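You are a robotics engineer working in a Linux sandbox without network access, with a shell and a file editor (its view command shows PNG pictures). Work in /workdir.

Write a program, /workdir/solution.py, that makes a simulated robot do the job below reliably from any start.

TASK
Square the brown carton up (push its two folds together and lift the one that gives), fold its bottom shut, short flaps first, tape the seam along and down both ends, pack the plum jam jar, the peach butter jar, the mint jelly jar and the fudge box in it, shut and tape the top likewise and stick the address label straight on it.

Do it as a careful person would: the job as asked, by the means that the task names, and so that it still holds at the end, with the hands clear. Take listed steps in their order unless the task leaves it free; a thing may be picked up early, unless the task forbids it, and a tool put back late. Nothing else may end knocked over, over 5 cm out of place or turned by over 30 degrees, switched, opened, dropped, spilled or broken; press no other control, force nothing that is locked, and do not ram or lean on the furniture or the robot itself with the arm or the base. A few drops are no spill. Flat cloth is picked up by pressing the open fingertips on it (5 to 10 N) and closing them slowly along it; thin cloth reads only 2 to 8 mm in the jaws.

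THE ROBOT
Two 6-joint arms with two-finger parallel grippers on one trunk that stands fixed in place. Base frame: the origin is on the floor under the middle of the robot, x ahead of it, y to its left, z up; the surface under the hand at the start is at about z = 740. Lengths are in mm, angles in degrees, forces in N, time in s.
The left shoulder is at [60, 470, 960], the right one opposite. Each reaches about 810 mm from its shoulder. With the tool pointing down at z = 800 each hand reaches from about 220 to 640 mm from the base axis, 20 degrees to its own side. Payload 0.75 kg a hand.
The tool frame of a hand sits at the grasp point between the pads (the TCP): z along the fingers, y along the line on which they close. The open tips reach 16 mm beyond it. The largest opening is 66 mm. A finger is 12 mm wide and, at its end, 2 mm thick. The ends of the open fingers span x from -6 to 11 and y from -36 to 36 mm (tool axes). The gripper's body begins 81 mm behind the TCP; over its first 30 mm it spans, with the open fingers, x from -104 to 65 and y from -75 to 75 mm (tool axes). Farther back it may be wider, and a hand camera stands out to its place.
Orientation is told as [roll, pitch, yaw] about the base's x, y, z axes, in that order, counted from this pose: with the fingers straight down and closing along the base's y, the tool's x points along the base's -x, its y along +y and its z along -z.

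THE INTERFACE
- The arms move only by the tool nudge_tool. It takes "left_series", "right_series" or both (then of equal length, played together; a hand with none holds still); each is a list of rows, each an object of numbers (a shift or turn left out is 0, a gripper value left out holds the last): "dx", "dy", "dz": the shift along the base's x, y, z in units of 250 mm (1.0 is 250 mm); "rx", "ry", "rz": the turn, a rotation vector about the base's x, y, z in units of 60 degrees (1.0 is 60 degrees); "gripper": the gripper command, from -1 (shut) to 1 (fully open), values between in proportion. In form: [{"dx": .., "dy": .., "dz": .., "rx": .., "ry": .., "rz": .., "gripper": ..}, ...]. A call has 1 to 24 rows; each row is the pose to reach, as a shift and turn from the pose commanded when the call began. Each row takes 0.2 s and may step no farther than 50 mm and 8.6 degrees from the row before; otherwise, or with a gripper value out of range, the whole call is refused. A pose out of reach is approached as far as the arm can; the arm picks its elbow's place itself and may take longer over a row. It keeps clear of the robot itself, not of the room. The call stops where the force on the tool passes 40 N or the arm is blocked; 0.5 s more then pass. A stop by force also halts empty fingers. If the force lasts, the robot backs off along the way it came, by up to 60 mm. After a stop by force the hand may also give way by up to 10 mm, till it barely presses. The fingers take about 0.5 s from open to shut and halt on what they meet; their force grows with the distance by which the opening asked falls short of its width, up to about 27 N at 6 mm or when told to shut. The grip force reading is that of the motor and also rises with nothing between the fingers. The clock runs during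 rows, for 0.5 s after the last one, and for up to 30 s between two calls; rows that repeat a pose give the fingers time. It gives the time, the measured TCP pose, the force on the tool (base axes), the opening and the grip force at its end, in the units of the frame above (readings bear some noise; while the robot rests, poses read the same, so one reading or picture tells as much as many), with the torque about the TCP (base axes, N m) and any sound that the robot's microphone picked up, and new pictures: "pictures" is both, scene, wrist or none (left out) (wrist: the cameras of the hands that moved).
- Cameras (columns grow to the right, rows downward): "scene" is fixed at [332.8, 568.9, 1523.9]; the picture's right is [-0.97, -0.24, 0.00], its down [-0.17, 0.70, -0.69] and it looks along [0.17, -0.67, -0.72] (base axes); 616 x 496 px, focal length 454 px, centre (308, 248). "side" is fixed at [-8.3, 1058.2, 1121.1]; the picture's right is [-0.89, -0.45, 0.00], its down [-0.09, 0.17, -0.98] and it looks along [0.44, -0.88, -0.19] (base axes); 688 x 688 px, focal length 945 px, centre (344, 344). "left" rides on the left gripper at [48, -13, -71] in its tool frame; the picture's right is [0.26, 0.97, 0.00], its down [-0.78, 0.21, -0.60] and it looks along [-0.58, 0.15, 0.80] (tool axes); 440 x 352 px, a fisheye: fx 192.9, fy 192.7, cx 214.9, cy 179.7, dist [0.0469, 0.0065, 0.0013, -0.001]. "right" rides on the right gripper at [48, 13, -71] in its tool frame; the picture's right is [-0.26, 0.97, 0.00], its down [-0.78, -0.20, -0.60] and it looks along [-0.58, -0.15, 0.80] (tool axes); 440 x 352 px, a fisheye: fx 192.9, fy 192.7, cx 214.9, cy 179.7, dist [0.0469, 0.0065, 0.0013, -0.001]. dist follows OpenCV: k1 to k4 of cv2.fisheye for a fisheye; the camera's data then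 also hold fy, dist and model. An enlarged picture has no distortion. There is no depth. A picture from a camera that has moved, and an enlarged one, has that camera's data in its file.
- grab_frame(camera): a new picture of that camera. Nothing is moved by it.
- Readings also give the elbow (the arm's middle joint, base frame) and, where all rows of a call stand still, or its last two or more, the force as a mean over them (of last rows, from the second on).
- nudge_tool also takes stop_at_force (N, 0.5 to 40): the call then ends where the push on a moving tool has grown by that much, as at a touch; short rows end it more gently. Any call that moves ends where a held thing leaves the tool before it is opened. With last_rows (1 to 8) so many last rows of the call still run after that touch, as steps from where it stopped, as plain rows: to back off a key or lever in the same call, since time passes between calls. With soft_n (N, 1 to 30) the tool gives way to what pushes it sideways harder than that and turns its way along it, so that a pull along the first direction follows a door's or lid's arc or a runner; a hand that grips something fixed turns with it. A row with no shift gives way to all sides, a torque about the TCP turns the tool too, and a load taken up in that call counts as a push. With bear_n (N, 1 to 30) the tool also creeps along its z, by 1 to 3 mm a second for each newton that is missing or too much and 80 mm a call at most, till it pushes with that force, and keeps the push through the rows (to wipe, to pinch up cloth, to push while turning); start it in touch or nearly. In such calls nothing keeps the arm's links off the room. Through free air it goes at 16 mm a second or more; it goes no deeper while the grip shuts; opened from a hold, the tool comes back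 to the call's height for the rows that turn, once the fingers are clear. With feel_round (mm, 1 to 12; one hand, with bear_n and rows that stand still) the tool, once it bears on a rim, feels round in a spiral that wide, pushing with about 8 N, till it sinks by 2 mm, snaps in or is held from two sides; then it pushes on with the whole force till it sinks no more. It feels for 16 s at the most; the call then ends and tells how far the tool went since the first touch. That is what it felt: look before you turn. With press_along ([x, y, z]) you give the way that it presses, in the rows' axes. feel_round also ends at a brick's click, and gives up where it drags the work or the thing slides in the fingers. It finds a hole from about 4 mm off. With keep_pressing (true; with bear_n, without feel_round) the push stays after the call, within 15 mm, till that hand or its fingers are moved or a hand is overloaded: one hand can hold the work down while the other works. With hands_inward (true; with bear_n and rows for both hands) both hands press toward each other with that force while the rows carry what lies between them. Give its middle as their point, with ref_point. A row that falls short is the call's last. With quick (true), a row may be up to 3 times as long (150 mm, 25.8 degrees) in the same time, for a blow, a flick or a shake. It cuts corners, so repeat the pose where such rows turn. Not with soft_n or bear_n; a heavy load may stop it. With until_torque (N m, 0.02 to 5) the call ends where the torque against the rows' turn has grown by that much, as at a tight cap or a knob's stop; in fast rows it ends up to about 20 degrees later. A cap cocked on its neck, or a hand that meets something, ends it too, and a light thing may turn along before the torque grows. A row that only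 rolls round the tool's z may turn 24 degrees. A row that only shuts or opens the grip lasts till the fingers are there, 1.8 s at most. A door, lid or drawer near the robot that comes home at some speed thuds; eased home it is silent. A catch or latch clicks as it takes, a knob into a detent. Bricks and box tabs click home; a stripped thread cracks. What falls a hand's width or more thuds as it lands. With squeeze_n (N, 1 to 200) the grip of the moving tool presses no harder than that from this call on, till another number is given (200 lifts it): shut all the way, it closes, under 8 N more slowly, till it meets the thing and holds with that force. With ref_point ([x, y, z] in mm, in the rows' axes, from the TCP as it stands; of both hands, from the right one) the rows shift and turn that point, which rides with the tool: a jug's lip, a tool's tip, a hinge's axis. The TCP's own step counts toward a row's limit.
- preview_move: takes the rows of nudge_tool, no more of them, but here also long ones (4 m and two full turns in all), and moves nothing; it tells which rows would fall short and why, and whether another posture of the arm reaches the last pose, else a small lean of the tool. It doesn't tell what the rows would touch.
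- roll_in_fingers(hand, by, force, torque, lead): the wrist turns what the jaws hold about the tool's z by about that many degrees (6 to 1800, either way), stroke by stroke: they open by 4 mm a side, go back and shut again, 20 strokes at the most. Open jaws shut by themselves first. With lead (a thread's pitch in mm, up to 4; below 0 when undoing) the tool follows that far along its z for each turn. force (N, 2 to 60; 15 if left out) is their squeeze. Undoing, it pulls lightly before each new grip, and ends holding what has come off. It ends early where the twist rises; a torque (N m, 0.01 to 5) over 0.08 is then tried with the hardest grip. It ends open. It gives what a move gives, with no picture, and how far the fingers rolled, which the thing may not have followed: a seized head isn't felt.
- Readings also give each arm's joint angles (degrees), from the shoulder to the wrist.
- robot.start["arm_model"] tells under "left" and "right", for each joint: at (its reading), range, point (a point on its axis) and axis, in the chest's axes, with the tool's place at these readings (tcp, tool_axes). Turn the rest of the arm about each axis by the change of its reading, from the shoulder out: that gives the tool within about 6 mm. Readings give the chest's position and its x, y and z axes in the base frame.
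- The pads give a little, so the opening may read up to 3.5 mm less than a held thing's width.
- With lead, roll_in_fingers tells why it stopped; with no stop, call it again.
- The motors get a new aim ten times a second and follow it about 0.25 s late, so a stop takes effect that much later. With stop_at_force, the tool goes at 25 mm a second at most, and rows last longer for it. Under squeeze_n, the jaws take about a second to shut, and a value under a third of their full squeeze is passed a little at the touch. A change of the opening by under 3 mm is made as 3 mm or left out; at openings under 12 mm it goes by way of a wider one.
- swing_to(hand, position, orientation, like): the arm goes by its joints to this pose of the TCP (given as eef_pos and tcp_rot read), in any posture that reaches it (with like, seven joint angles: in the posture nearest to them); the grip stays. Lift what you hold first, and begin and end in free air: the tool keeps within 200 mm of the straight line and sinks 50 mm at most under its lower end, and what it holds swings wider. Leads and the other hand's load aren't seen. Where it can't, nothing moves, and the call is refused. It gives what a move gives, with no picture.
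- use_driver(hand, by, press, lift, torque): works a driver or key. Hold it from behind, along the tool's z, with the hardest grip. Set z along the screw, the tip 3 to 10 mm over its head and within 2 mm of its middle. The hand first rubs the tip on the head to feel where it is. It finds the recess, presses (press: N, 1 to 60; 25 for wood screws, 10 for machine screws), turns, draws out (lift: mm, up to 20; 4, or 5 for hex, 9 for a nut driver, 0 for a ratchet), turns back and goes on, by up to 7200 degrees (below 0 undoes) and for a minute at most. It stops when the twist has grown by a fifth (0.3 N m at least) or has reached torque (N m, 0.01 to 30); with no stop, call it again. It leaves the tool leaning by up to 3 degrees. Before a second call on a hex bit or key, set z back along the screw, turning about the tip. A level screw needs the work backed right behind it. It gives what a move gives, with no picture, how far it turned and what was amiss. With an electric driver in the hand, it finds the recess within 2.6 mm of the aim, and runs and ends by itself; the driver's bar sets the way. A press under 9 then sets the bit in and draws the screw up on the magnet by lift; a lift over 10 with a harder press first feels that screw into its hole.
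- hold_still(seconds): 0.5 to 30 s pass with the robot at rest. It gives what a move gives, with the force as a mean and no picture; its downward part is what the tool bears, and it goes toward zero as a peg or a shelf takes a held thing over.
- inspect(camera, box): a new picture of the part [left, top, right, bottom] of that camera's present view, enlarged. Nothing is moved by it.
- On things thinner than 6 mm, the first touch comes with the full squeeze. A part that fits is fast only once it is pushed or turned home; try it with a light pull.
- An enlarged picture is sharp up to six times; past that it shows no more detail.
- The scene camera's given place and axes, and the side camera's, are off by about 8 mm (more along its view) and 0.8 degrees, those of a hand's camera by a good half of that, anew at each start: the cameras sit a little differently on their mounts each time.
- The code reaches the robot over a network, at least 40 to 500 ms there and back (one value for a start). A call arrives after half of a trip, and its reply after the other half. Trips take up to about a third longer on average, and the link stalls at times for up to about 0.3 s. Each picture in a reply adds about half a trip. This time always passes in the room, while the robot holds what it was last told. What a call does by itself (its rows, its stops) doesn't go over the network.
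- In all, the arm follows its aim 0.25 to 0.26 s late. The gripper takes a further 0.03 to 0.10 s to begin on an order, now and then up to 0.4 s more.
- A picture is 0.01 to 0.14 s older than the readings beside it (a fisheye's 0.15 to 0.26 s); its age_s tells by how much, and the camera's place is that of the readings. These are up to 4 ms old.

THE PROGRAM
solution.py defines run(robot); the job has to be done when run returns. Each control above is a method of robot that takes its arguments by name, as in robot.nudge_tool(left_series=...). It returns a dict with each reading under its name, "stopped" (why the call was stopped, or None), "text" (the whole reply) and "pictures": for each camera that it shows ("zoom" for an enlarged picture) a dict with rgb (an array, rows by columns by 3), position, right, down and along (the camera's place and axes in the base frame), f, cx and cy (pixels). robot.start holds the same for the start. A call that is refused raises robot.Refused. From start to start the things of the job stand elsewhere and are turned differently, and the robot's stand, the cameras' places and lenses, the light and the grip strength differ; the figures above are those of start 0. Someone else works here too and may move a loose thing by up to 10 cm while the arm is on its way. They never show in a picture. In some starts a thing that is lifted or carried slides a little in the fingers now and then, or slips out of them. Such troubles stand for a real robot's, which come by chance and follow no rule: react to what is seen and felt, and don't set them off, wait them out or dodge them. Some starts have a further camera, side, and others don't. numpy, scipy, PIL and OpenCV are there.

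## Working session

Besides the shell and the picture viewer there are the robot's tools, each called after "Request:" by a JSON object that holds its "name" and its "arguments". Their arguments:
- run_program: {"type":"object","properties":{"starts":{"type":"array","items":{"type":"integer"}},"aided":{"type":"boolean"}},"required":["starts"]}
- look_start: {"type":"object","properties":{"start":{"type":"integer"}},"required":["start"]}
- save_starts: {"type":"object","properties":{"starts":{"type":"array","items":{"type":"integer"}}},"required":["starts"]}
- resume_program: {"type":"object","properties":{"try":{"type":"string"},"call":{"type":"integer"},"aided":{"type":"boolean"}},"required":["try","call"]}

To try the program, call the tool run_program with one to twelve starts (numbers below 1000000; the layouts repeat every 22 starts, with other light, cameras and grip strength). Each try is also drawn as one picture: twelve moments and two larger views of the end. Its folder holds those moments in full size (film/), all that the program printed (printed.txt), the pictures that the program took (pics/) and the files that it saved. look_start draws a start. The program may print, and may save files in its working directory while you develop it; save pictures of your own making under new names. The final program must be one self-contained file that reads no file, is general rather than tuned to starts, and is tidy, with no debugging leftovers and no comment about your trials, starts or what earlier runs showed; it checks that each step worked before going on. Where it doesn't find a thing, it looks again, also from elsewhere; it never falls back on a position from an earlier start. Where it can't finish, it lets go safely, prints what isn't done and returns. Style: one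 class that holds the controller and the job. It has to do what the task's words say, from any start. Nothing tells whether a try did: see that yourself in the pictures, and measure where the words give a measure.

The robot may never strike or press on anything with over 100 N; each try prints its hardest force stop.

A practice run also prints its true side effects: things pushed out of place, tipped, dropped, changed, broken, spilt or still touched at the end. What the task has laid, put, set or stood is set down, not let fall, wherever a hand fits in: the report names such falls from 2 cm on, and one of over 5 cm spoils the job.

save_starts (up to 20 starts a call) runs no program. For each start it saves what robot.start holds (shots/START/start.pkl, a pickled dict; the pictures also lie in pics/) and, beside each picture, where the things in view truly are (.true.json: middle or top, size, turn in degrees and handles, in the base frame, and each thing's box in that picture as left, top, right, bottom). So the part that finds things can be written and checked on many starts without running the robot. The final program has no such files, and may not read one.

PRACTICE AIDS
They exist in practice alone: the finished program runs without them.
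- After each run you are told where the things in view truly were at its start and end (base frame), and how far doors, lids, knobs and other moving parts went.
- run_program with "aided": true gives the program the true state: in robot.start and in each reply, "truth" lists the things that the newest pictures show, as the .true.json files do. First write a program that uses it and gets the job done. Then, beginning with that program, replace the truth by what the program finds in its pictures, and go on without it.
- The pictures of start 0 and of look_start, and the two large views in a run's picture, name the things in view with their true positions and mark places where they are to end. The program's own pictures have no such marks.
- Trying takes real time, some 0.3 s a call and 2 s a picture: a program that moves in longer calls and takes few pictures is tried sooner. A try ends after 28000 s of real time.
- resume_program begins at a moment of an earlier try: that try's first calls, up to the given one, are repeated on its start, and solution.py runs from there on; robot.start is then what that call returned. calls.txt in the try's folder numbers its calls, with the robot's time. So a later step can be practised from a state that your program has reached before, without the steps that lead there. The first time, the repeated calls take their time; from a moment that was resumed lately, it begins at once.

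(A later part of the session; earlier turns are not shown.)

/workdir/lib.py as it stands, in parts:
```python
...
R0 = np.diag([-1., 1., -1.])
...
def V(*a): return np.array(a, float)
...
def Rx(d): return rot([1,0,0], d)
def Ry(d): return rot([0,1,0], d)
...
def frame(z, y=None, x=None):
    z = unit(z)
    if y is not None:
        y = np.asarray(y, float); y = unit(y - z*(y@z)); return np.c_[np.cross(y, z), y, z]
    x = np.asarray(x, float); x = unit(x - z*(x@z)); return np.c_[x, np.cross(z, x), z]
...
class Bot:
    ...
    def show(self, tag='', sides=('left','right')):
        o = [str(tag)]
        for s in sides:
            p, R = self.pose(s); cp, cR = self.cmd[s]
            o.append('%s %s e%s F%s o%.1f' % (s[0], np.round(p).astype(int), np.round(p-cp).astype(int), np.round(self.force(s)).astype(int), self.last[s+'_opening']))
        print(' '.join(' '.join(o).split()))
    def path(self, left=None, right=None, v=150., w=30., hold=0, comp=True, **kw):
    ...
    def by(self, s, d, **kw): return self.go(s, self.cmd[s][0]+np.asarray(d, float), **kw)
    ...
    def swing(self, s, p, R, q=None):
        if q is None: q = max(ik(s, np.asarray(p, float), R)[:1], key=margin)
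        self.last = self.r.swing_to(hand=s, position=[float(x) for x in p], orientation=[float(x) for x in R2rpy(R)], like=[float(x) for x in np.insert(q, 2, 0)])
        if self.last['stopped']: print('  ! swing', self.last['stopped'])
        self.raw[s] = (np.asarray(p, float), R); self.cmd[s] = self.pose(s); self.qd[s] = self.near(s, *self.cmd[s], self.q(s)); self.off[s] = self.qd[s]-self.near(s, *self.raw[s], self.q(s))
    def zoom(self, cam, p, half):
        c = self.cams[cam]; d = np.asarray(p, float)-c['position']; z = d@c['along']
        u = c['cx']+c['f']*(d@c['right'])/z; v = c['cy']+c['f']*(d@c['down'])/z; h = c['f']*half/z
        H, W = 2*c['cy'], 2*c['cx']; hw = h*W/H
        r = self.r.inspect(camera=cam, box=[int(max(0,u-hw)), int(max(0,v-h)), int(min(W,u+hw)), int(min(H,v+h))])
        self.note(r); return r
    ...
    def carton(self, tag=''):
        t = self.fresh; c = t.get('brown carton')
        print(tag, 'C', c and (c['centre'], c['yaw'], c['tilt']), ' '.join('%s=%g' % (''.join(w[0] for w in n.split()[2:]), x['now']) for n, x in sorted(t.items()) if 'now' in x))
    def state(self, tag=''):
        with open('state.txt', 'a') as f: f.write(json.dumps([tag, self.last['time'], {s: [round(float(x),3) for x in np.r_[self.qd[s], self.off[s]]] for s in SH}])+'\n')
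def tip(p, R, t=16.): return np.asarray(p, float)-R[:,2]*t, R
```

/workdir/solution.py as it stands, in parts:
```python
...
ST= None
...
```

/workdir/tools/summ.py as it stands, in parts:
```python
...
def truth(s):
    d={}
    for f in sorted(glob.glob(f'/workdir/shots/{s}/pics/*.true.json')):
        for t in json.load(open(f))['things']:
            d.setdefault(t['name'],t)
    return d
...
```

Request:
{"name": "run_program", "arguments": {"starts": [2], "aided": true}}

```text
start 2: the program ran to its end; ended at 21 s after 23 calls; force stops 0; side effects: parcel gun was pushed out of place; parcel left is still touched; picture: runs/007_start2/film.png
truly, at the start (base frame, mm): brown carton middle [465.0, 82.0, 742.0], turned -90.0 degrees; plum jam jar middle [665.0, 209.0, 773.0], turned -21.0 degrees; brown carton inside top [423.0, 82.0, 816.0], turned -90.0 degrees; peach butter jar middle [664.0, 446.0, 773.0], turned -117.0 degrees; mint jelly jar middle [583.0, -393.0, 773.0], turned -55.0 degrees; fudge box middle [712.0, -365.0, 760.0], turned 94.0 degrees; address label middle [415.0, 380.0, 815.0], turned -90.0 degrees; brown carton left bottom flap middle [384.0, 110.0, 748.0], turned to 0.0 degrees (shut 90.0, open 0.0); label feeder middle [441.0, 380.0, 777.0], turned -90.0 degrees; brown carton left wall middle [465.0, 110.0, 748.0], turned to 2.0 degrees (shut 90.0, open 0.0); brown carton front bottom flap middle [380.0, 82.0, 742.0], turned to 0.0 degrees (shut 90.0, open 0.0); brown carton left top flap middle [546.0, 110.0, 748.0], turned to 0.0 degrees (shut 90.0, open 0.0); brown carton front top flap middle [550.0, 82.0, 742.0], turned to 0.0 degrees (shut 90.0, open 0.0); brown carton back bottom flap middle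 [380.0, -62.0, 751.0], turned to 0.0 degrees (shut 90.0, open 0.0); brown carton back wall middle [465.0, -62.0, 751.0], turned to 178.0 degrees (shut 90.0, open 0.0); brown carton right bottom flap middle [384.0, -90.0, 744.0], turned to -0.0 degrees (shut 90.0, open 0.0)
truly, at the end (base frame, mm): brown carton middle [467.0, -15.0, 742.0], turned -92.0 degrees; plum jam jar middle [665.0, 209.0, 773.0], turned -21.0 degrees; brown carton inside top [425.0, -13.0, 816.0], turned -92.0 degrees; peach butter jar middle [664.0, 446.0, 773.0], turned -117.0 degrees; mint jelly jar middle [583.0, -397.0, 773.0], turned -56.0 degrees; fudge box middle [712.0, -365.0, 760.0], turned 94.0 degrees; address label middle [415.0, 380.0, 815.0], turned -90.0 degrees; brown carton left wall middle [468.0, 13.0, 748.0], turned to 2.0 degrees (shut 90.0, open 0.0); brown carton left bottom flap middle [386.0, 16.0, 748.0], turned to 0.0 degrees (shut 90.0, open 0.0); brown carton left top flap middle [549.0, 10.0, 748.0], turned to 0.0 degrees (shut 90.0, open 0.0); brown carton front bottom flap middle [382.0, -12.0, 742.0], turned to 0.0 degrees (shut 90.0, open 0.0); brown carton front top flap middle [552.0, -18.0, 742.0], turned to 0.0 degrees (shut 90.0, open 0.0); brown carton back wall middle [462.0, -160.0, 751.0], turned to 178.0 degrees (shut 90.0, open 0.0); red tape gun middle [489.0, -322.0, 769.0], turned 0.0 degrees; brown carton right top flap middle [542.0, -190.0, 744.0], turned to -0.0 degrees (shut 90.0, open 0.0); brown carton back top flap middle [547.0, -163.0, 751.0], turned to 0.0 degrees (shut 90.0, open 0.0)
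truly, parts that move: brown carton left bottom flap turns from 90 (shut) to 0 (open) degrees: 0 at the start, 0 to 0 on the way, 0 at the end; brown carton left wall turns from 90 (shut) to 0 (open) degrees: 2 at the start, 2 to 2 on the way, 2 at the end; brown carton front bottom flap turns from 90 (shut) to 0 (open) degrees: 0 at the start, 0 to 0 on the way, 0 at the end; brown carton left top flap turns from 90 (shut) to 0 (open) degrees: 0 at the start, 0 to 0 on the way, 0 at the end; brown carton front top flap turns from 90 (shut) to 0 (open) degrees: 0 at the start, 0 to 0 on the way, 0 at the end; brown carton back bottom flap turns from 90 (shut) to 0 (open) degrees: 0 at the start, 0 to 0 on the way, 0 at the end; brown carton back wall turns from 90 (shut) to 0 (open) degrees: 178 at the start, 178 to 178 on the way, 178 at the end; brown carton right bottom flap turns from 90 (shut) to 0 (open) degrees: -0 at the start, -0 to -0 on the way, -0 at the end
pre l [466 200 776] e[ 1 -1 1] F[ 2 -1 1] o66.1 r [ 464 -180 775] e[-1 1 -1] F[-1 0 2] o66.1
down l [466 200 760] e[ 1 -1 3] F[-2 3 6] o65.5 r [ 465 -178 760] e[0 2 3] F[-2 -2 7] o66.1
touch l [469 196 760] e[4 5 3] F[-6 8 6] o65.8 r [ 467 -173 760] e[ 2 -4 2] F[-7 -8 7] o66.1
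 C ([464.0, 84.0, 742.0], -90.0, 0) bbf=0 btf=0 bw=178 lbf=0 ltf=0 lw=2 rbf=-0 rtf=-0
5 l [469 192 761] e[4 2 3] F[4 0 2] o65.8 r [ 466 -169 768] e[ 1 -2 -2] F[ 0 0 -2] o66.1
 C ([463.0, 87.0, 742.0], -89.0, 0) bbf=0 bw=178 ftf=0 lbf=0 ltf=0 lw=2 rbf=-0 rtf=-0
10 l [469 191 761] e[4 1 3] F[4 0 2] o65.8 r [ 465 -166 781] e[ 0 0 -1] F[ 0 0 -3] o66.1
20 l [468 186 760] e[ 4 -1 4] F[ 2 -1 4] o66.1 r [ 465 -164 803] e[ 0 0 -3] F[-1 0 -2] o66.1
 C ([462.0, 77.0, 742.0], -90.0, 0) btf=0 bw=178 ftf=0 lbf=0 ltf=0 lw=2 rbf=-0 rtf=-0
35 l [469 177 760] e[4 1 4] F[0 1 6] o65.8 r [ 466 -159 836] e[ 1 0 -2] F[ 0 0 -2] o66.1
 C ([465.0, 67.0, 742.0], -92.0, 0) btf=0 bw=178 fbf=0 lbf=0 ltf=0 lw=2 rbf=-0 rtf=-0
50 l [472 165 760] e[7 6 5] F[-6 8 9] o65.8 r [ 466 -152 863] e[ 1 0 -2] F[ 0 0 -4] o66.1
 C ([465.0, 54.0, 742.0], -93.0, 0) btf=0 bw=178 fbf=0 ftf=0 lbf=0 ltf=0 lw=2 rtf=-0
70 l [470 133 758] e[6 3 4] F[-4 5 6] o66.1 r [ 465 -139 887] e[ 0 0 -2] F[-1 0 -3] o66.1
 C ([466.0, 20.0, 742.0], -92.0, 0) bbf=0 btf=0 bw=178 fbf=0 ftf=0 lbf=0 ltf=0 lw=2 rtf=-0
90 l [471 100 757] e[6 3 5] F[-4 6 8] o66.1 r [ 465 -124 897] e[ 0 0 -1] F[-5 -4 -1] o66.1
 C ([466.0, -14.0, 742.0], -92.0, 0) bbf=0 btf=0 bw=178 fbf=0 ftf=0 lbf=0 ltf=0 lw=2 rtf=-0
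off l [471 98 757] e[6 1 5] F[-4 5 6] o66.1 r [ 466 -215 958] e[ 1 -1 1] F[ 0 0 -4] o66.1
 C ([467.0, -15.0, 742.0], -92.0, 0) btf=0 bw=178 fbf=0 ftf=0 lbf=0 ltf=0 lw=2 rtf=-0
```

```bash
cd /workdir; ls runs; ./pv 7 3 520
```

```text
003_start0
004_start2
005_start2
006_start2
007_start2
```

View /workdir/view/a.jpg

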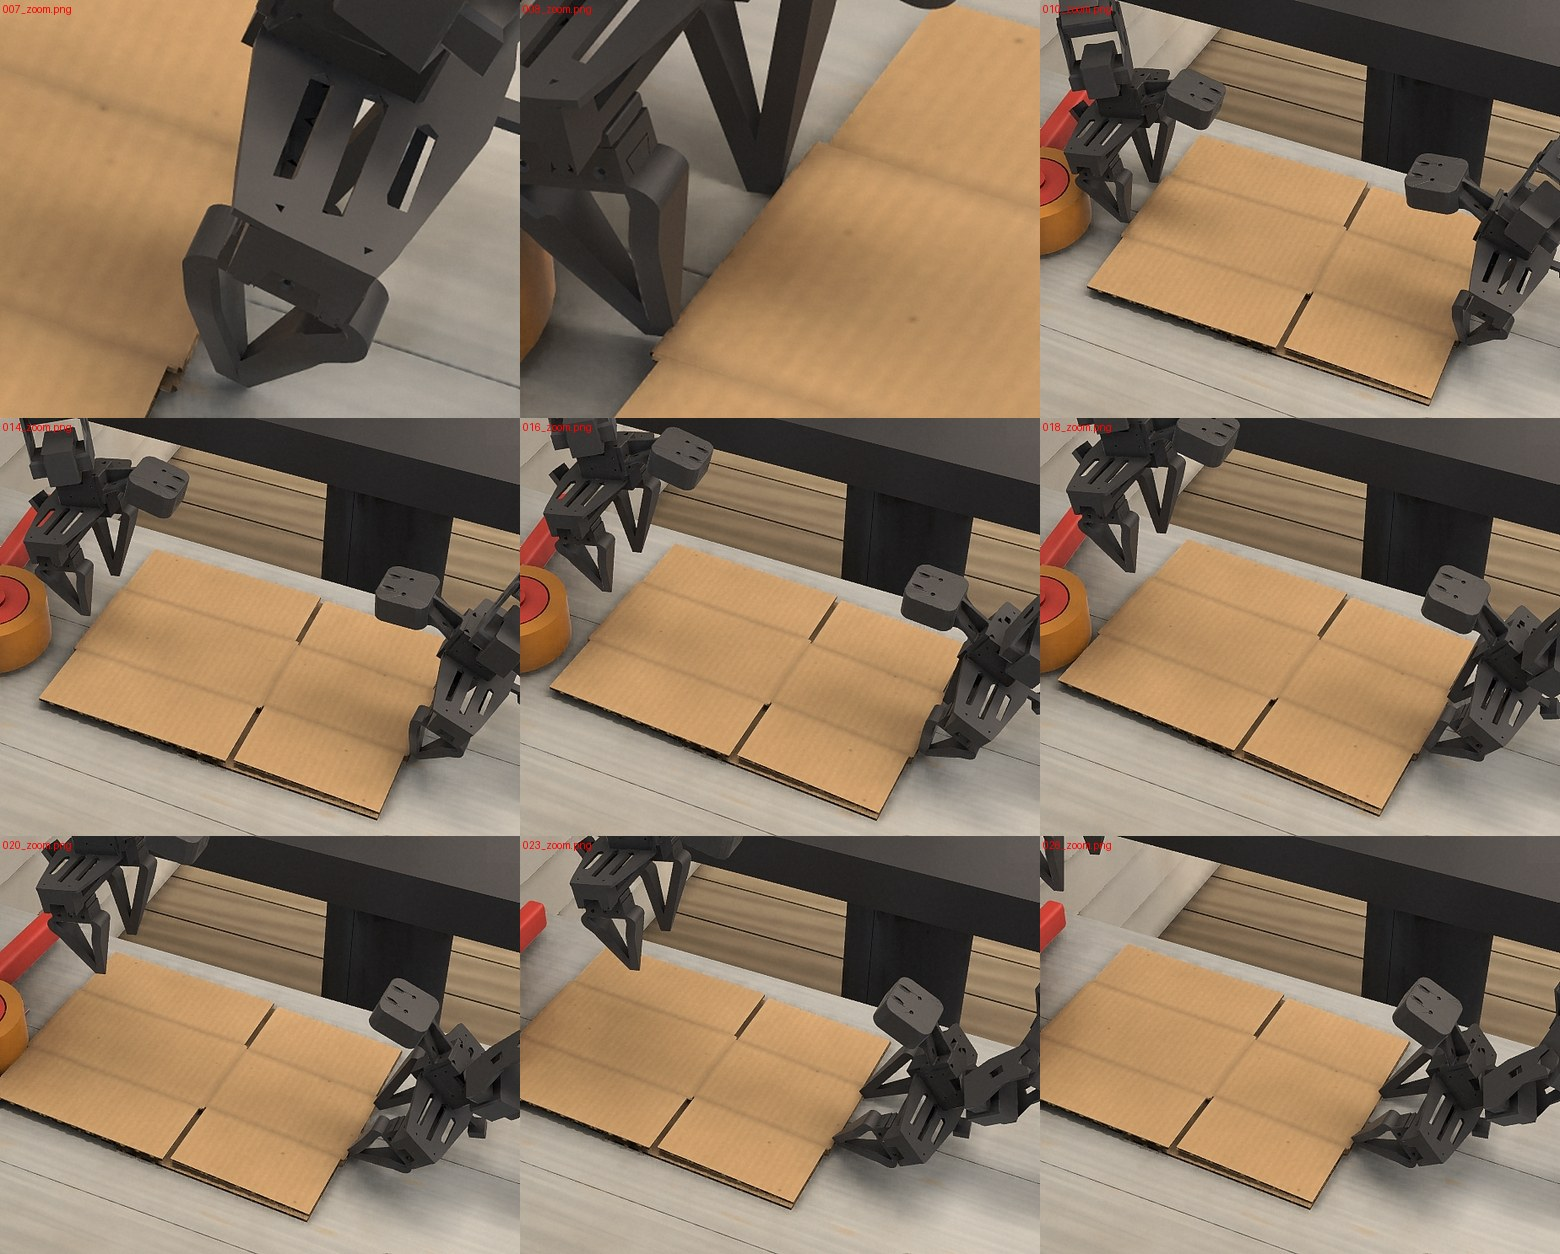

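```bash
cd /workdir; cat > exp/e3.py <<'E'
def run(robot):
    b=Bot(robot,ST)
    X=465;YL=182;YR=-162
    def RL(t): return Rx(-t)@frame(V(0,0,-1),x=V(0,1,0))
    def RR(t): return Rx(t)@frame(V(0,0,-1),x=V(0,-1,0))
    b.path(left=[tip((X,YL+15,748),RL(15))],right=[tip((X,YR-15,748),RR(12))],v=40); b.show('up')
    b.path(left=[tip((X,YL+15,744),RL(15))],right=[tip((X,YR-15,746),RR(20))],v=40); b.show('down')
    for d in (8,4,0,-3,-6):
        b.path(left=[tip((X,YL+d,744),RL(15))],right=[tip((X,YR-d,746),RR(20))],v=20); b.show(d)
    b.zoom('side',V(X,YL,760),70);b.zoom('scene',V(X,YR,760),60); b.carton()
    for a in (3,6,10,20,35,50,70,90):
        r=145; d=r*(1-math.cos(math.radians(a))); e=-6 if a<15 else -2
        b.path(left=[tip((X,YL+e-d*.7,744),RL(15+a*.4))],right=[tip((X,YR-e+d*.3,746+(r-5)*math.sin(math.radians(a))),RR(20))],v=50); b.show(a)
        if a>6:
            b.zoom('scene',V(X,0,800),200); b.carton()
            if b.truth['brown carton back wall']['now']>177: return
    b.state('sq')
    b.by('right',(0,-60,0),v=30); b.by('right',(0,-30,60)); b.show('off')
    b.zoom('scene',V(X,0,800),200); b.carton()
E
./mk exp/e3.py 2 7 down
```

```text
resume /workdir/runs/007_start2 4
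```

Request:
{"name": "resume_program", "arguments": {"try": "007_start2", "call": 4, "aided": true}}

```text
start 2: the program ran to its end; ended at 16 s after 13 calls; force stops 0; side effects: parcel is still touched; parcel right is still touched; parcel back is still touched; parcel left is still touched; picture: runs/008_start2/film.png
truly, at the start (base frame, mm): brown carton middle [465.0, 82.0, 742.0], turned -90.0 degrees; plum jam jar middle [665.0, 209.0, 773.0], turned -21.0 degrees; brown carton inside top [423.0, 82.0, 816.0], turned -90.0 degrees; peach butter jar middle [664.0, 446.0, 773.0], turned -117.0 degrees; mint jelly jar middle [583.0, -393.0, 773.0], turned -55.0 degrees; fudge box middle [712.0, -365.0, 760.0], turned 94.0 degrees; address label middle [415.0, 380.0, 815.0], turned -90.0 degrees; brown carton left bottom flap middle [384.0, 110.0, 748.0], turned to 0.0 degrees (shut 90.0, open 0.0); label feeder middle [441.0, 380.0, 777.0], turned -90.0 degrees; brown carton left wall middle [465.0, 110.0, 748.0], turned to 2.0 degrees (shut 90.0, open 0.0); brown carton front bottom flap middle [380.0, 82.0, 742.0], turned to 0.0 degrees (shut 90.0, open 0.0); brown carton left top flap middle [546.0, 110.0, 748.0], turned to 0.0 degrees (shut 90.0, open 0.0); brown carton front top flap middle [550.0, 82.0, 742.0], turned to 0.0 degrees (shut 90.0, open 0.0); brown carton back bottom flap middle [380.0, -62.0, 751.0], turned to 0.0 degrees (shut 90.0, open 0.0); brown carton back wall middle [465.0, -62.0, 751.0], turned to 178.0 degrees (shut 90.0, open 0.0); brown carton right bottom flap middle [384.0, -90.0, 744.0], turned to -0.0 degrees (shut 90.0, open 0.0)
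truly, at the end (base frame, mm): brown carton middle [467.0, 85.0, 748.0], turned -90.0 degrees; plum jam jar middle [665.0, 209.0, 773.0], turned -21.0 degrees; brown carton inside top [422.0, 87.0, 821.0], turned -90.0 degrees; peach butter jar middle [664.0, 446.0, 773.0], turned -117.0 degrees; mint jelly jar middle [583.0, -393.0, 773.0], turned -55.0 degrees; fudge box middle [712.0, -365.0, 760.0], turned 94.0 degrees; address label middle [415.0, 380.0, 815.0], turned -90.0 degrees; brown carton left wall middle [466.0, 113.0, 754.0], turned to 2.0 degrees (shut 90.0, open 0.0); brown carton right wall middle [467.0, -88.0, 757.0], turned to 2.0 degrees (shut 90.0, open 0.0); red tape gun middle [490.0, -267.0, 769.0], turned 5.0 degrees; brown carton back wall middle [467.0, -60.0, 762.0], turned to 178.0 degrees (shut 90.0, open 0.0); brown carton left top flap middle [547.0, 113.0, 756.0], turned to 0.0 degrees (shut 90.0, open 0.0); brown carton right bottom flap middle [386.0, -88.0, 754.0], turned to -0.0 degrees (shut 90.0, open 0.0); brown carton right top flap middle [548.0, -87.0, 759.0], turned to -0.0 degrees (shut 90.0, open 0.0); brown carton left bottom flap middle [385.0, 112.0, 752.0], turned to 0.0 degrees (shut 90.0, open 0.0); brown carton front top flap middle [552.0, 85.0, 751.0], turned to -0.0 degrees (shut 90.0, open 0.0)
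truly, parts that move: brown carton left bottom flap turns from 90 (shut) to 0 (open) degrees: 0 at the start, 0 to 0 on the way, 0 at the end; brown carton left wall turns from 90 (shut) to 0 (open) degrees: 2 at the start, 2 to 2 on the way, 2 at the end; brown carton front bottom flap turns from 90 (shut) to 0 (open) degrees: 0 at the start, 0 to 0 on the way, 0 at the end; brown carton left top flap turns from 90 (shut) to 0 (open) degrees: 0 at the start, 0 to 0 on the way, 0 at the end; brown carton front top flap turns from 90 (shut) to 0 (open) degrees: 0 at the start, 0 to 0 on the way, -0 at the end; brown carton back bottom flap turns from 90 (shut) to 0 (open) degrees: 0 at the start, 0 to 0 on the way, 0 at the end; brown carton back wall turns from 90 (shut) to 0 (open) degrees: 178 at the start, 178 to 178 on the way, 178 at the end; brown carton right bottom flap turns from 90 (shut) to 0 (open) degrees: -0 at the start, -0 to -0 on the way, -0 at the end
up l [464 201 761] e[-1 0 -3] F[ 3 -2 -3] o66.1 r [ 464 -179 761] e[-2 1 -3] F[ 4 3 -3] o66.1
down l [465 199 760] e[ 0 -3 1] F[0 0 4] o65.8 r [ 466 -179 765] e[1 4 4] F[4 4 3] o66.1
8 l [467 196 761] e[2 2 1] F[-4 4 3] o66.1 r [ 467 -175 763] e[2 0 2] F[-4 -3 3] o66.1
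4 l [468 193 760] e[2 3 1] F[-4 4 2] o66.1 r [ 466 -173 762] e[ 2 -1 1] F[-5 -4 2] o66.1
0 l [468 190 760] e[3 3 1] F[-4 5 3] o66.1 r [ 467 -171 761] e[ 2 -4 0] F[-7 -9 6] o66.1
-3 l [469 189 760] e[4 6 1] F[-5 7 3] o66.1 r [ 467 -171 761] e[ 2 -7 0] F[ -8 -11 7] o66.1
-6 l [471 188 760] e[6 8 1] F[-4 9 4] o66.1 r [ 468 -171 761] e[ 3 -9 0] F[-10 -14 10] o66.1
 C ([465.0, 86.0, 744.0], -89.0, 1) bbf=0 bw=178 ftf=-0 lbf=0 ltf=0 lw=2 rbf=-0 rtf=-0
3 l [471 188 761] e[6 8 1] F[5 4 2] o66.1 r [ 468 -171 761] e[ 3 -10 -7] F[ 1 -6 -2] o66.1
6 l [472 189 761] e[7 9 2] F[5 6 2] o65.8 r [ 468 -171 768] e[ 4 -9 -7] F[ 0 -7 -3] o66.1
10 l [473 189 761] e[ 8 10 2] F[5 6 3] o65.8 r [ 468 -171 779] e[ 3 -10 -7] F[-1 -8 -2] o65.8
 C ([467.0, 85.0, 748.0], -90.0, 2) bbf=0 bw=178 ftf=-0 lbf=0 ltf=0 lw=2 rbf=-0 rtf=-0
```

```bash
cd /workdir; cat > exp/e3.py <<'E'
def run(robot):
    b=Bot(robot,ST)
    X=465;YL=182;YR=-162
    def RL(t): return Rx(-t)@frame(V(0,0,-1),x=V(0,1,0))
    def RR(t): return Rx(t)@frame(V(0,0,-1),x=V(0,-1,0))
    b.path(left=[tip((X,YL+15,748),RL(15))],right=[tip((X,YR-15,748),RR(12))],v=40)
    b.path(left=[tip((X,YL+15,744),RL(15))],right=[tip((X,YR-15,746),RR(20))],v=40)
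    b.path(left=[tip((X,YL-6,744),RL(15))],right=[tip((X,YR+6,746),RR(20))],v=20); b.show('in')
    b.path(left=[tip((X,YL-6,744),RL(18))],right=[tip((X,YR+8,785),RR(20))],v=30); b.show('up')
    for d in (10,14,18,22,26,30):
        b.path(left=[tip((X,YL-d,744),RL(18))],right=[tip((X,YR+d,785),RR(20))],v=20); b.show(d)
        b.zoom('scene',V(X,0,780),200); b.carton()
        if b.truth['brown carton back wall']['now']<174: break
    else: return
    b.state('pop')
    for a in (25,35,50,70,90):
        r=145; d=r*(1-math.cos(math.radians(a))); e=-8 if a<40 else -3
        b.path(left=[tip((X,YL+e-d*.7,744),RL(15+a*.4))],right=[tip((X,YR-e+d*.3,746+(r-5)*math.sin(math.radians(a))),RR(20))],v=50); b.show(a)
        b.zoom('scene',V(X,0,800),200); b.carton()
        if b.truth['brown carton back wall']['now']>177: return
    b.state('sq')
    b.by('right',(0,-60,0),v=30); b.by('right',(0,-30,60)); b.show('off')
    b.zoom('scene',V(X,0,800),200); b.carton()
E
./mk exp/e3.py 2 7 down
```

```text
resume /workdir/runs/007_start2 4
```

Request:
{"name": "resume_program", "arguments": {"try": "007_start2", "call": 4, "aided": true}}

```text
start 2: the program ran to its end; ended at 27 s after 25 calls; force stops 0; side effects: parcel left is still touched; picture: runs/009_start2/film.png
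truly, at the start (base frame, mm): brown carton middle [465.0, 82.0, 742.0], turned -90.0 degrees; plum jam jar middle [665.0, 209.0, 773.0], turned -21.0 degrees; brown carton inside top [423.0, 82.0, 816.0], turned -90.0 degrees; peach butter jar middle [664.0, 446.0, 773.0], turned -117.0 degrees; mint jelly jar middle [583.0, -393.0, 773.0], turned -55.0 degrees; fudge box middle [712.0, -365.0, 760.0], turned 94.0 degrees; address label middle [415.0, 380.0, 815.0], turned -90.0 degrees; brown carton left bottom flap middle [384.0, 110.0, 748.0], turned to 0.0 degrees (shut 90.0, open 0.0); label feeder middle [441.0, 380.0, 777.0], turned -90.0 degrees; brown carton left wall middle [465.0, 110.0, 748.0], turned to 2.0 degrees (shut 90.0, open 0.0); brown carton front bottom flap middle [380.0, 82.0, 742.0], turned to 0.0 degrees (shut 90.0, open 0.0); brown carton left top flap middle [546.0, 110.0, 748.0], turned to 0.0 degrees (shut 90.0, open 0.0); brown carton front top flap middle [550.0, 82.0, 742.0], turned to 0.0 degrees (shut 90.0, open 0.0); brown carton back bottom flap middle [380.0, -62.0, 751.0], turned to 0.0 degrees (shut 90.0, open 0.0); brown carton back wall middle [465.0, -62.0, 751.0], turned to 178.0 degrees (shut 90.0, open 0.0); brown carton right bottom flap middle [384.0, -90.0, 744.0], turned to -0.0 degrees (shut 90.0, open 0.0)
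truly, at the end (base frame, mm): brown carton middle [463.0, -26.0, 744.0], turned -90.0 degrees; plum jam jar middle [665.0, 209.0, 773.0], turned -21.0 degrees; brown carton inside top [421.0, -27.0, 819.0], turned -90.0 degrees; peach butter jar middle [664.0, 446.0, 773.0], turned -117.0 degrees; mint jelly jar middle [583.0, -393.0, 773.0], turned -55.0 degrees; fudge box middle [712.0, -365.0, 760.0], turned 94.0 degrees; address label middle [415.0, 380.0, 815.0], turned -90.0 degrees; brown carton left wall middle [463.0, 17.0, 793.0], turned to 37.6 degrees (shut 90.0, open 0.0); brown carton left top flap middle [545.0, 16.0, 794.0], turned to 0.0 degrees (shut 90.0, open 0.0); brown carton left bottom flap middle [382.0, 17.0, 793.0], turned to 0.0 degrees (shut 90.0, open 0.0); brown carton front top flap middle [548.0, -26.0, 745.0], turned to 0.1 degrees (shut 90.0, open 0.0); brown carton back wall middle [462.0, -143.0, 834.0], turned to 142.4 degrees (shut 90.0, open 0.0); brown carton front bottom flap middle [378.0, -25.0, 744.0], turned to 0.4 degrees (shut 90.0, open 0.0); brown carton back top flap middle [548.0, -143.0, 834.0], turned to 0.0 degrees (shut 90.0, open 0.0); brown carton back bottom flap middle [377.0, -142.0, 834.0], turned to 0.0 degrees (shut 90.0, open 0.0); brown carton right wall middle [462.0, -185.0, 785.0], turned to 37.6 degrees (shut 90.0, open 0.0)
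truly, parts that move: brown carton left bottom flap turns from 90 (shut) to 0 (open) degrees: 0 at the start, 0 to 0 on the way, 0 at the end; brown carton left wall turns from 90 (shut) to 0 (open) degrees: 2 at the start, 2 to 94.7 on the way, 37.6 at the end; brown carton front bottom flap turns from 90 (shut) to 0 (open) degrees: 0 at the start, 0 to 0.4 on the way, 0.4 at the end; brown carton left top flap turns from 90 (shut) to 0 (open) degrees: 0 at the start, 0 to 0 on the way, 0 at the end; brown carton front top flap turns from 90 (shut) to 0 (open) degrees: 0 at the start, 0 to 0.1 on the way, 0.1 at the end; brown carton back bottom flap turns from 90 (shut) to 0 (open) degrees: 0 at the start, 0 to 0 on the way, 0 at the end; brown carton back wall turns from 90 (shut) to 0 (open) degrees: 178 at the start, 85.3 to 178 on the way, 142.4 at the end; brown carton right bottom flap turns from 90 (shut) to 0 (open) degrees: -0 at the start, -0 to -0 on the way, -0 at the end
in l [470 189 760] e[5 9 1] F[-5 9 4] o66.1 r [ 468 -170 761] e[ 3 -9 0] F[ -8 -13 7] o66.1
up l [472 189 761] e[7 8 2] F[5 4 3] o65.8 r [ 470 -169 795] e[ 5 -10 -5] F[-1 -8 -2] o66.1
10 l [472 189 761] e[ 7 12 1] F[-5 10 5] o65.8 r [ 471 -169 797] e[ 6 -12 -3] F[ -4 -12 1] o66.1
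 C ([464.0, 85.0, 751.0], -89.0, 6) btf=0 bw=178 ftf=-0 lbf=0 ltf=0 lw=2 rbf=-0 rtf=-0
14 l [472 188 761] e[ 7 15 1] F[-8 15 10] o65.5 r [ 473 -169 796] e[ 8 -15 -4] F[ -5 -14 1] o66.1
 C ([465.0, 85.0, 751.0], -89.0, 5) btf=0 bw=178 ftf=-0 lbf=0 ltf=0 lw=2 rbf=-0 rtf=-0
18 l [473 188 761] e[ 8 19 2] F[-12 20 11] o64.8 r [ 474 -169 794] e[ 9 -20 -6] F[ -4 -16 2] o66.1
 C ([465.0, 84.0, 751.0], -89.0, 5) btf=0 bw=178 ftf=-0 lbf=0 ltf=0 lw=2 rbf=-0 rtf=-0
22 l [474 187 761] e[ 9 22 1] F[-11 23 12] o64.8 r [ 476 -169 793] e[ 11 -24 -7] F[ -5 -18 2] o66.1
 C ([467.0, 83.0, 743.0], -89.0, 1) btf=0 bw=167.9 ftf=-0 lbf=0 ltf=0 lw=12.1 rbf=-0 rtf=-0
25 l [475 183 761] e[10 12 2] F[ 3 10 4] o65.8 r [ 472 -169 816] e[ 7 -13 -4] F[ 6 -4 -1] o66.1
 C ([466.0, 76.0, 743.0], -90.0, 0) btf=0 bw=157.2 ftf=0.1 lbf=0 ltf=0 lw=22.8 rbf=-0 rtf=-0
35 l [476 178 760] e[11 14 2] F[ 0 13 7] o65.8 r [ 472 -162 840] e[ 7 -11 -1] F[-1 -8 1] o66.1
 C ([467.0, 68.0, 743.0], -90.0, 1) btf=0 bw=145 ftf=0.1 lbf=0 ltf=0 lw=35 rbf=-0 rtf=-0
50 l [476 165 760] e[11 13 2] F[ 0 12 8] o65.8 r [ 470 -155 868] e[ 5 -6 -1] F[ 0 -4 -1] o65.8
 C ([466.0, 52.0, 744.0], -90.0, 1) btf=0 bw=130.3 ftf=0.1 lbf=0 ltf=0 lw=49.7 rbf=-0 rtf=-0 rw=49.7
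70 l [476 135 758] e[11 12 2] F[-4 12 6] o65.8 r [ 469 -140 896] e[ 4 -4 4] F[ 0 -4 0] o65.8
 C ([468.0, 19.0, 745.0], -91.0, 2) btf=0 bw=107.2 ftf=0.1 lbf=0 ltf=0 lw=72.8 rbf=-0 rtf=-0 rw=72.8
90 l [477 101 756] e[12 11 2] F[-5 10 6] o65.8 r [ 469 -123 904] e[ 4 -2 3] F[-5 -5 3] o66.1
 C ([468.0, -16.0, 746.0], -91.0, 2) bbf=0 btf=0 bw=85.3 lbf=0 ltf=0 lw=94.7 rbf=-0 rtf=-0 rw=94.7
off l [471 92 756] e[6 2 2] F[-3 4 4] o66.1 r [ 467 -212 961] e[ 2 -1 0] F[ 0 0 -3] o66.1
 C ([463.0, -26.0, 744.0], -90.0, 1) bbf=0 btf=0 bw=142.4 fbf=0.4 ftf=0.1 lbf=0 ltf=0 lw=37.6 rtf=0
```

```bash
cd /workdir
cat >> lib.py <<'E'
CAMP = {'left': V(48,-13,-71), 'right': V(48,13,-71)}
def aim(s, eye, at, y):
    """tool pose that puts the camera at eye, with `at` seen 25 deg off the tool z toward the image top"""
    R = frame(np.asarray(at, float)-eye, y=y) @ Ry(8)
    return np.asarray(eye, float)-R@CAMP[s], R
E
cat > exp/e4.py <<'E'
def run(robot):
    b=Bot(robot,ST)
    G=V(489,-263,769)
    def look(eye,at,y,boxes):
        p,R=aim('right',eye,at,y); b.swing('right',p,R); robot.hold_still(seconds=.5)
        for bx in boxes: robot.inspect(camera='right',box=bx)
    look(V(489,-263,1080),G,V(1,0,0),[[105,20,325,196]])
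    look(V(610,-243,930),V(625,-243,769),V(1,0,0),[[150,40,280,144]])
    look(V(600,-90,900),V(625,-243,769),V(-1,0,0),[[150,40,280,144]])
    look(V(540,-420,930),V(625,-243,769),V(1,0,0),[[150,40,280,144]])
    look(V(420,-440,930),V(440,-280,769),V(1,0,0),[[120,20,320,180]])
    b.swing('right',V(300,-600,1000),R0)
    b.zoom('scene',V(600,-243,769),70)
    print(b.truth['red tape gun'])
E
./mk exp/e4.py 2
```

```text
(no output)
```

Request:
{"name": "run_program", "arguments": {"starts": [2], "aided": true}}

```text
start 2: the program crashed; ended at 7 s after 6 calls; force stops 0; side effects: none; picture: runs/010_start2/film.png
truly, at the start (base frame, mm): brown carton middle [465.0, 82.0, 742.0], turned -90.0 degrees; plum jam jar middle [665.0, 209.0, 773.0], turned -21.0 degrees; brown carton inside top [423.0, 82.0, 816.0], turned -90.0 degrees; peach butter jar middle [664.0, 446.0, 773.0], turned -117.0 degrees; mint jelly jar middle [583.0, -393.0, 773.0], turned -55.0 degrees; fudge box middle [712.0, -365.0, 760.0], turned 94.0 degrees; address label middle [415.0, 380.0, 815.0], turned -90.0 degrees; brown carton left bottom flap middle [384.0, 110.0, 748.0], turned to 0.0 degrees (shut 90.0, open 0.0); label feeder middle [441.0, 380.0, 777.0], turned -90.0 degrees; brown carton left wall middle [465.0, 110.0, 748.0], turned to 2.0 degrees (shut 90.0, open 0.0); brown carton front bottom flap middle [380.0, 82.0, 742.0], turned to 0.0 degrees (shut 90.0, open 0.0); brown carton left top flap middle [546.0, 110.0, 748.0], turned to 0.0 degrees (shut 90.0, open 0.0); brown carton front top flap middle [550.0, 82.0, 742.0], turned to 0.0 degrees (shut 90.0, open 0.0); brown carton back bottom flap middle [380.0, -62.0, 751.0], turned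 to 0.0 degrees (shut 90.0, open 0.0); brown carton back wall middle [465.0, -62.0, 751.0], turned to 178.0 degrees (shut 90.0, open 0.0); brown carton right bottom flap middle [384.0, -90.0, 744.0], turned to -0.0 degrees (shut 90.0, open 0.0)
truly, at the end (base frame, mm): brown carton middle [465.0, 82.0, 742.0], turned -90.0 degrees; plum jam jar middle [665.0, 209.0, 773.0], turned -21.0 degrees; brown carton inside top [423.0, 82.0, 816.0], turned -90.0 degrees; peach butter jar middle [664.0, 446.0, 773.0], turned -117.0 degrees; mint jelly jar middle [583.0, -393.0, 773.0], turned -55.0 degrees; fudge box middle [712.0, -365.0, 760.0], turned 94.0 degrees; address label middle [415.0, 380.0, 815.0], turned -90.0 degrees; red tape gun middle [489.0, -263.0, 769.0], turned 6.0 degrees; brown carton right top flap middle [546.0, -90.0, 744.0], turned to -0.0 degrees (shut 90.0, open 0.0); brown carton back top flap middle [550.0, -62.0, 751.0], turned to 0.0 degrees (shut 90.0, open 0.0); brown carton right wall middle [465.0, -90.0, 744.0], turned to 2.0 degrees (shut 90.0, open 0.0); brown carton back wall middle [465.0, -62.0, 751.0], turned to 178.0 degrees (shut 90.0, open 0.0); brown carton left bottom flap middle [384.0, 110.0, 748.0], turned to 0.0 degrees (shut 90.0, open 0.0); brown carton right bottom flap middle [384.0, -90.0, 744.0], turned to -0.0 degrees (shut 90.0, open 0.0); label feeder middle [441.0, 380.0, 777.0], turned -90.0 degrees; brown carton left wall middle [465.0, 110.0, 748.0], turned to 2.0 degrees (shut 90.0, open 0.0)
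truly, parts that move: brown carton left bottom flap turns from 90 (shut) to 0 (open) degrees: 0 at the start, 0 to 0 on the way, 0 at the end; brown carton left wall turns from 90 (shut) to 0 (open) degrees: 2 at the start, 2 to 2 on the way, 2 at the end; brown carton front bottom flap turns from 90 (shut) to 0 (open) degrees: 0 at the start, 0 to 0 on the way, 0 at the end; brown carton left top flap turns from 90 (shut) to 0 (open) degrees: 0 at the start, 0 to 0 on the way, 0 at the end; brown carton front top flap turns from 90 (shut) to 0 (open) degrees: 0 at the start, 0 to 0 on the way, 0 at the end; brown carton back bottom flap turns from 90 (shut) to 0 (open) degrees: 0 at the start, 0 to 0 on the way, 0 at the end; brown carton back wall turns from 90 (shut) to 0 (open) degrees: 178 at the start, 178 to 178 on the way, 178 at the end; brown carton right bottom flap turns from 90 (shut) to 0 (open) degrees: -0 at the start, -0 to -0 on the way, -0 at the end
Traceback (most recent call last):
  File "solution.py", line 154, in run
    look(V(600,-90,900),V(625,-243,769),V(-1,0,0),[[150,40,280,144]])
    ~~~~^^^^^^^^^^^^^^^^^^^^^^^^^^^^^^^^^^^^^^^^^^^^^^^^^^^^^^^^^^^^^
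  File "solution.py", line 150, in look
    p,R=aim('right',eye,at,y); b.swing('right',p,R); robot.hold_still(seconds=.5)
                               ~~~~~~~^^^^^^^^^^^^^
  File "solution.py", line 117, in swing
    if q is None: q = max(ik(s, np.asarray(p, float), R)[:1], key=margin)
                      ~~~^^^^^^^^^^^^^^^^^^^^^^^^^^^^^^^^^^^^^^^^^^^^^^^^
ValueError: max() iterable argument is empty
```

```bash
cd /workdir; ./pv 10 3 620; cat runs/010*/pics/003*.json
```

```text
{"position": [485.7, -264.5, 1073.3], "right": [0.9664, -0.2526, -0.0468], "down": [-0.1972, -0.846, 0.4953], "along": [-0.1647, -0.4695, -0.8675], "f": 272.4, "cx": 219.6, "cy": 367.1, "age_s": 0.224}
```

View /workdir/view/a.jpg

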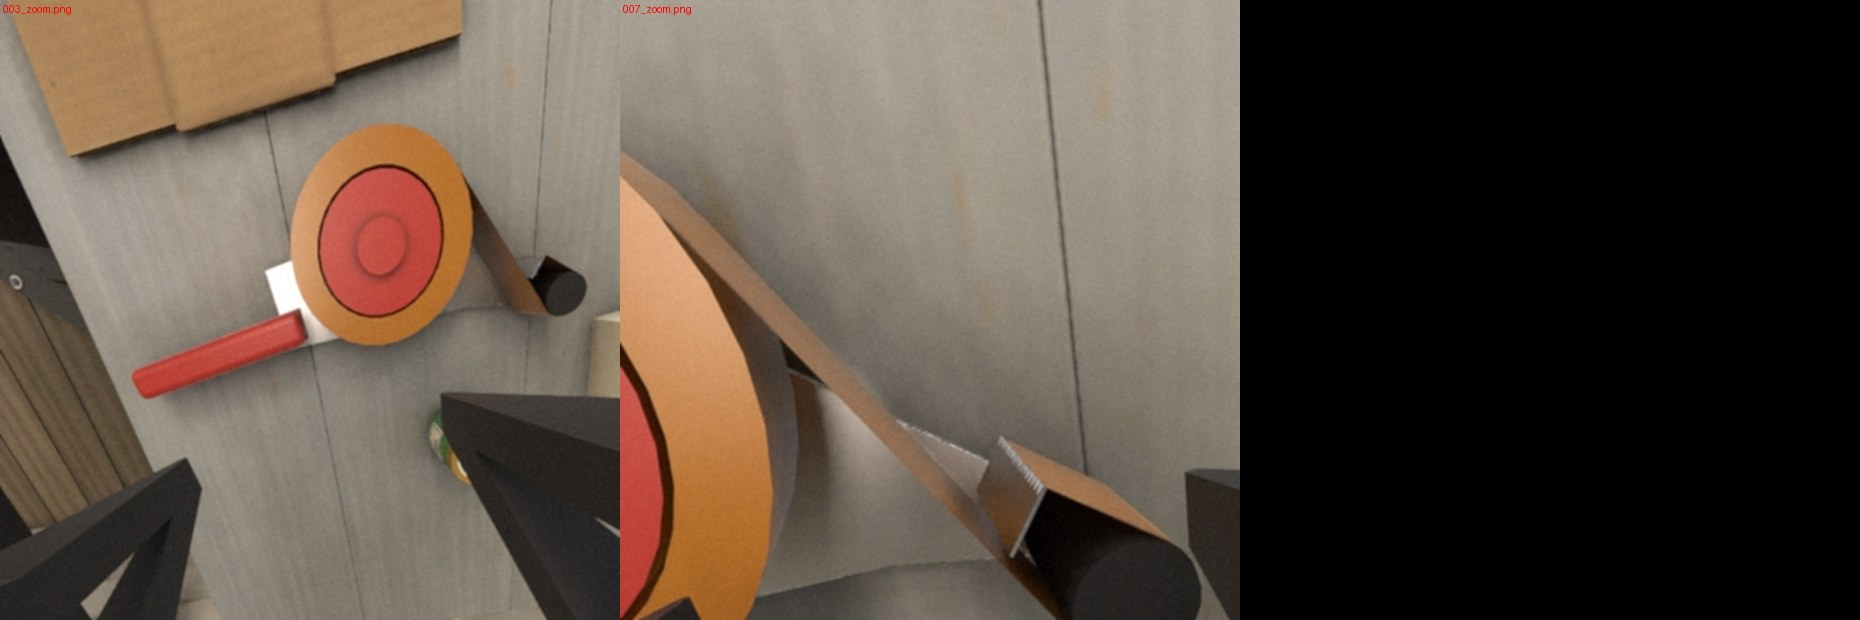

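```bash
cd /workdir; cat > tools/rect.py <<'E'
import json,cv2,numpy as np
def load(f):
    c={k:(np.array(v) if isinstance(v,list) else v) for k,v in json.load(open(f[:-4]+'.json')).items()}
    c['rgb']=cv2.imread(f)[:,:,::-1].copy(); return c
def proj(c,P):
    d=np.asarray(P,float)-c['position']; x,y,z=d@c['right'],d@c['down'],d@c['along']
    if c.get('model')=='fisheye':
        r=np.hypot(x,y)+1e-9; t=np.arctan2(r,z); k=c['dist']; td=t*(1+k[0]*t**2+k[1]*t**4+k[2]*t**6+k[3]*t**8)
        return np.stack([c['cx']+c['f']*td*x/r,c['cy']+c['fy']*td*y/r],-1)
    return np.stack([c['cx']+c['f']*x/z,c['cy']+c['f']*y/z],-1)
def ortho(c,o,u,v,ur,vr,s=3,grid=10):
    """picture of the plane o+a*u+b*v; a to the right, b up"""
    a=np.arange(ur[0],ur[1],1/s); b=np.arange(vr[1],vr[0],-1/s); A,B=np.meshgrid(a,b)
    px=proj(c,np.array(o)+A[...,None]*np.array(u)+B[...,None]*np.array(v)).astype(np.float32)-.5
    im=cv2.remap(c['rgb'],px[...,0],px[...,1],cv2.INTER_CUBIC)
    if grid:
        g=im.copy()
        for x in range(int(np.ceil(ur[0]/grid))*grid,ur[1],grid):
            cv2.line(g,(int((x-ur[0])*s),0),(int((x-ur[0])*s),im.shape[0]),(0,0,255) if x%50==0 else (0,255,255),1)
            if x%50==0: cv2.putText(im,str(x),(int((x-ur[0])*s)+2,12),0,.45,(0,0,255),1)
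        for y in range(int(np.ceil(vr[0]/grid))*grid,vr[1],grid):
            cv2.line(g,(0,int((vr[1]-y)*s)),(im.shape[1],int((vr[1]-y)*s)),(0,0,255) if y%50==0 else (0,255,255),1)
            if y%50==0: cv2.putText(im,str(y),(2,int((vr[1]-y)*s)-2),0,.45,(0,0,255),1)
        im=cv2.addWeighted(im,.75,g,.25,0)
    return im
def save(im,f='/workdir/view/a.jpg'): cv2.imwrite(f,np.ascontiguousarray(im[:,:,::-1]),[1,90])
E
python3 - <<'E'
import sys; sys.path.insert(0,'tools')
from rect import *
c=load('runs/010_start2/pics/003_zoom.png'); a=np.radians(6); u=[np.cos(a),np.sin(a),0]; v=[-np.sin(a),np.cos(a),0]
c2=load('runs/010_start2/pics/007_zoom.png')
A=np.vstack([ortho(c,[489,-263,z],u,v,(-170,170),(-70,80),3) for z in (743,794)])
B=np.vstack([ortho(c2,[489,-263,z],u,v,(80,170),(-55,20),6) for z in (745,794)])
save(np.hstack([A,B]))
E
```

```text
(no output)
```

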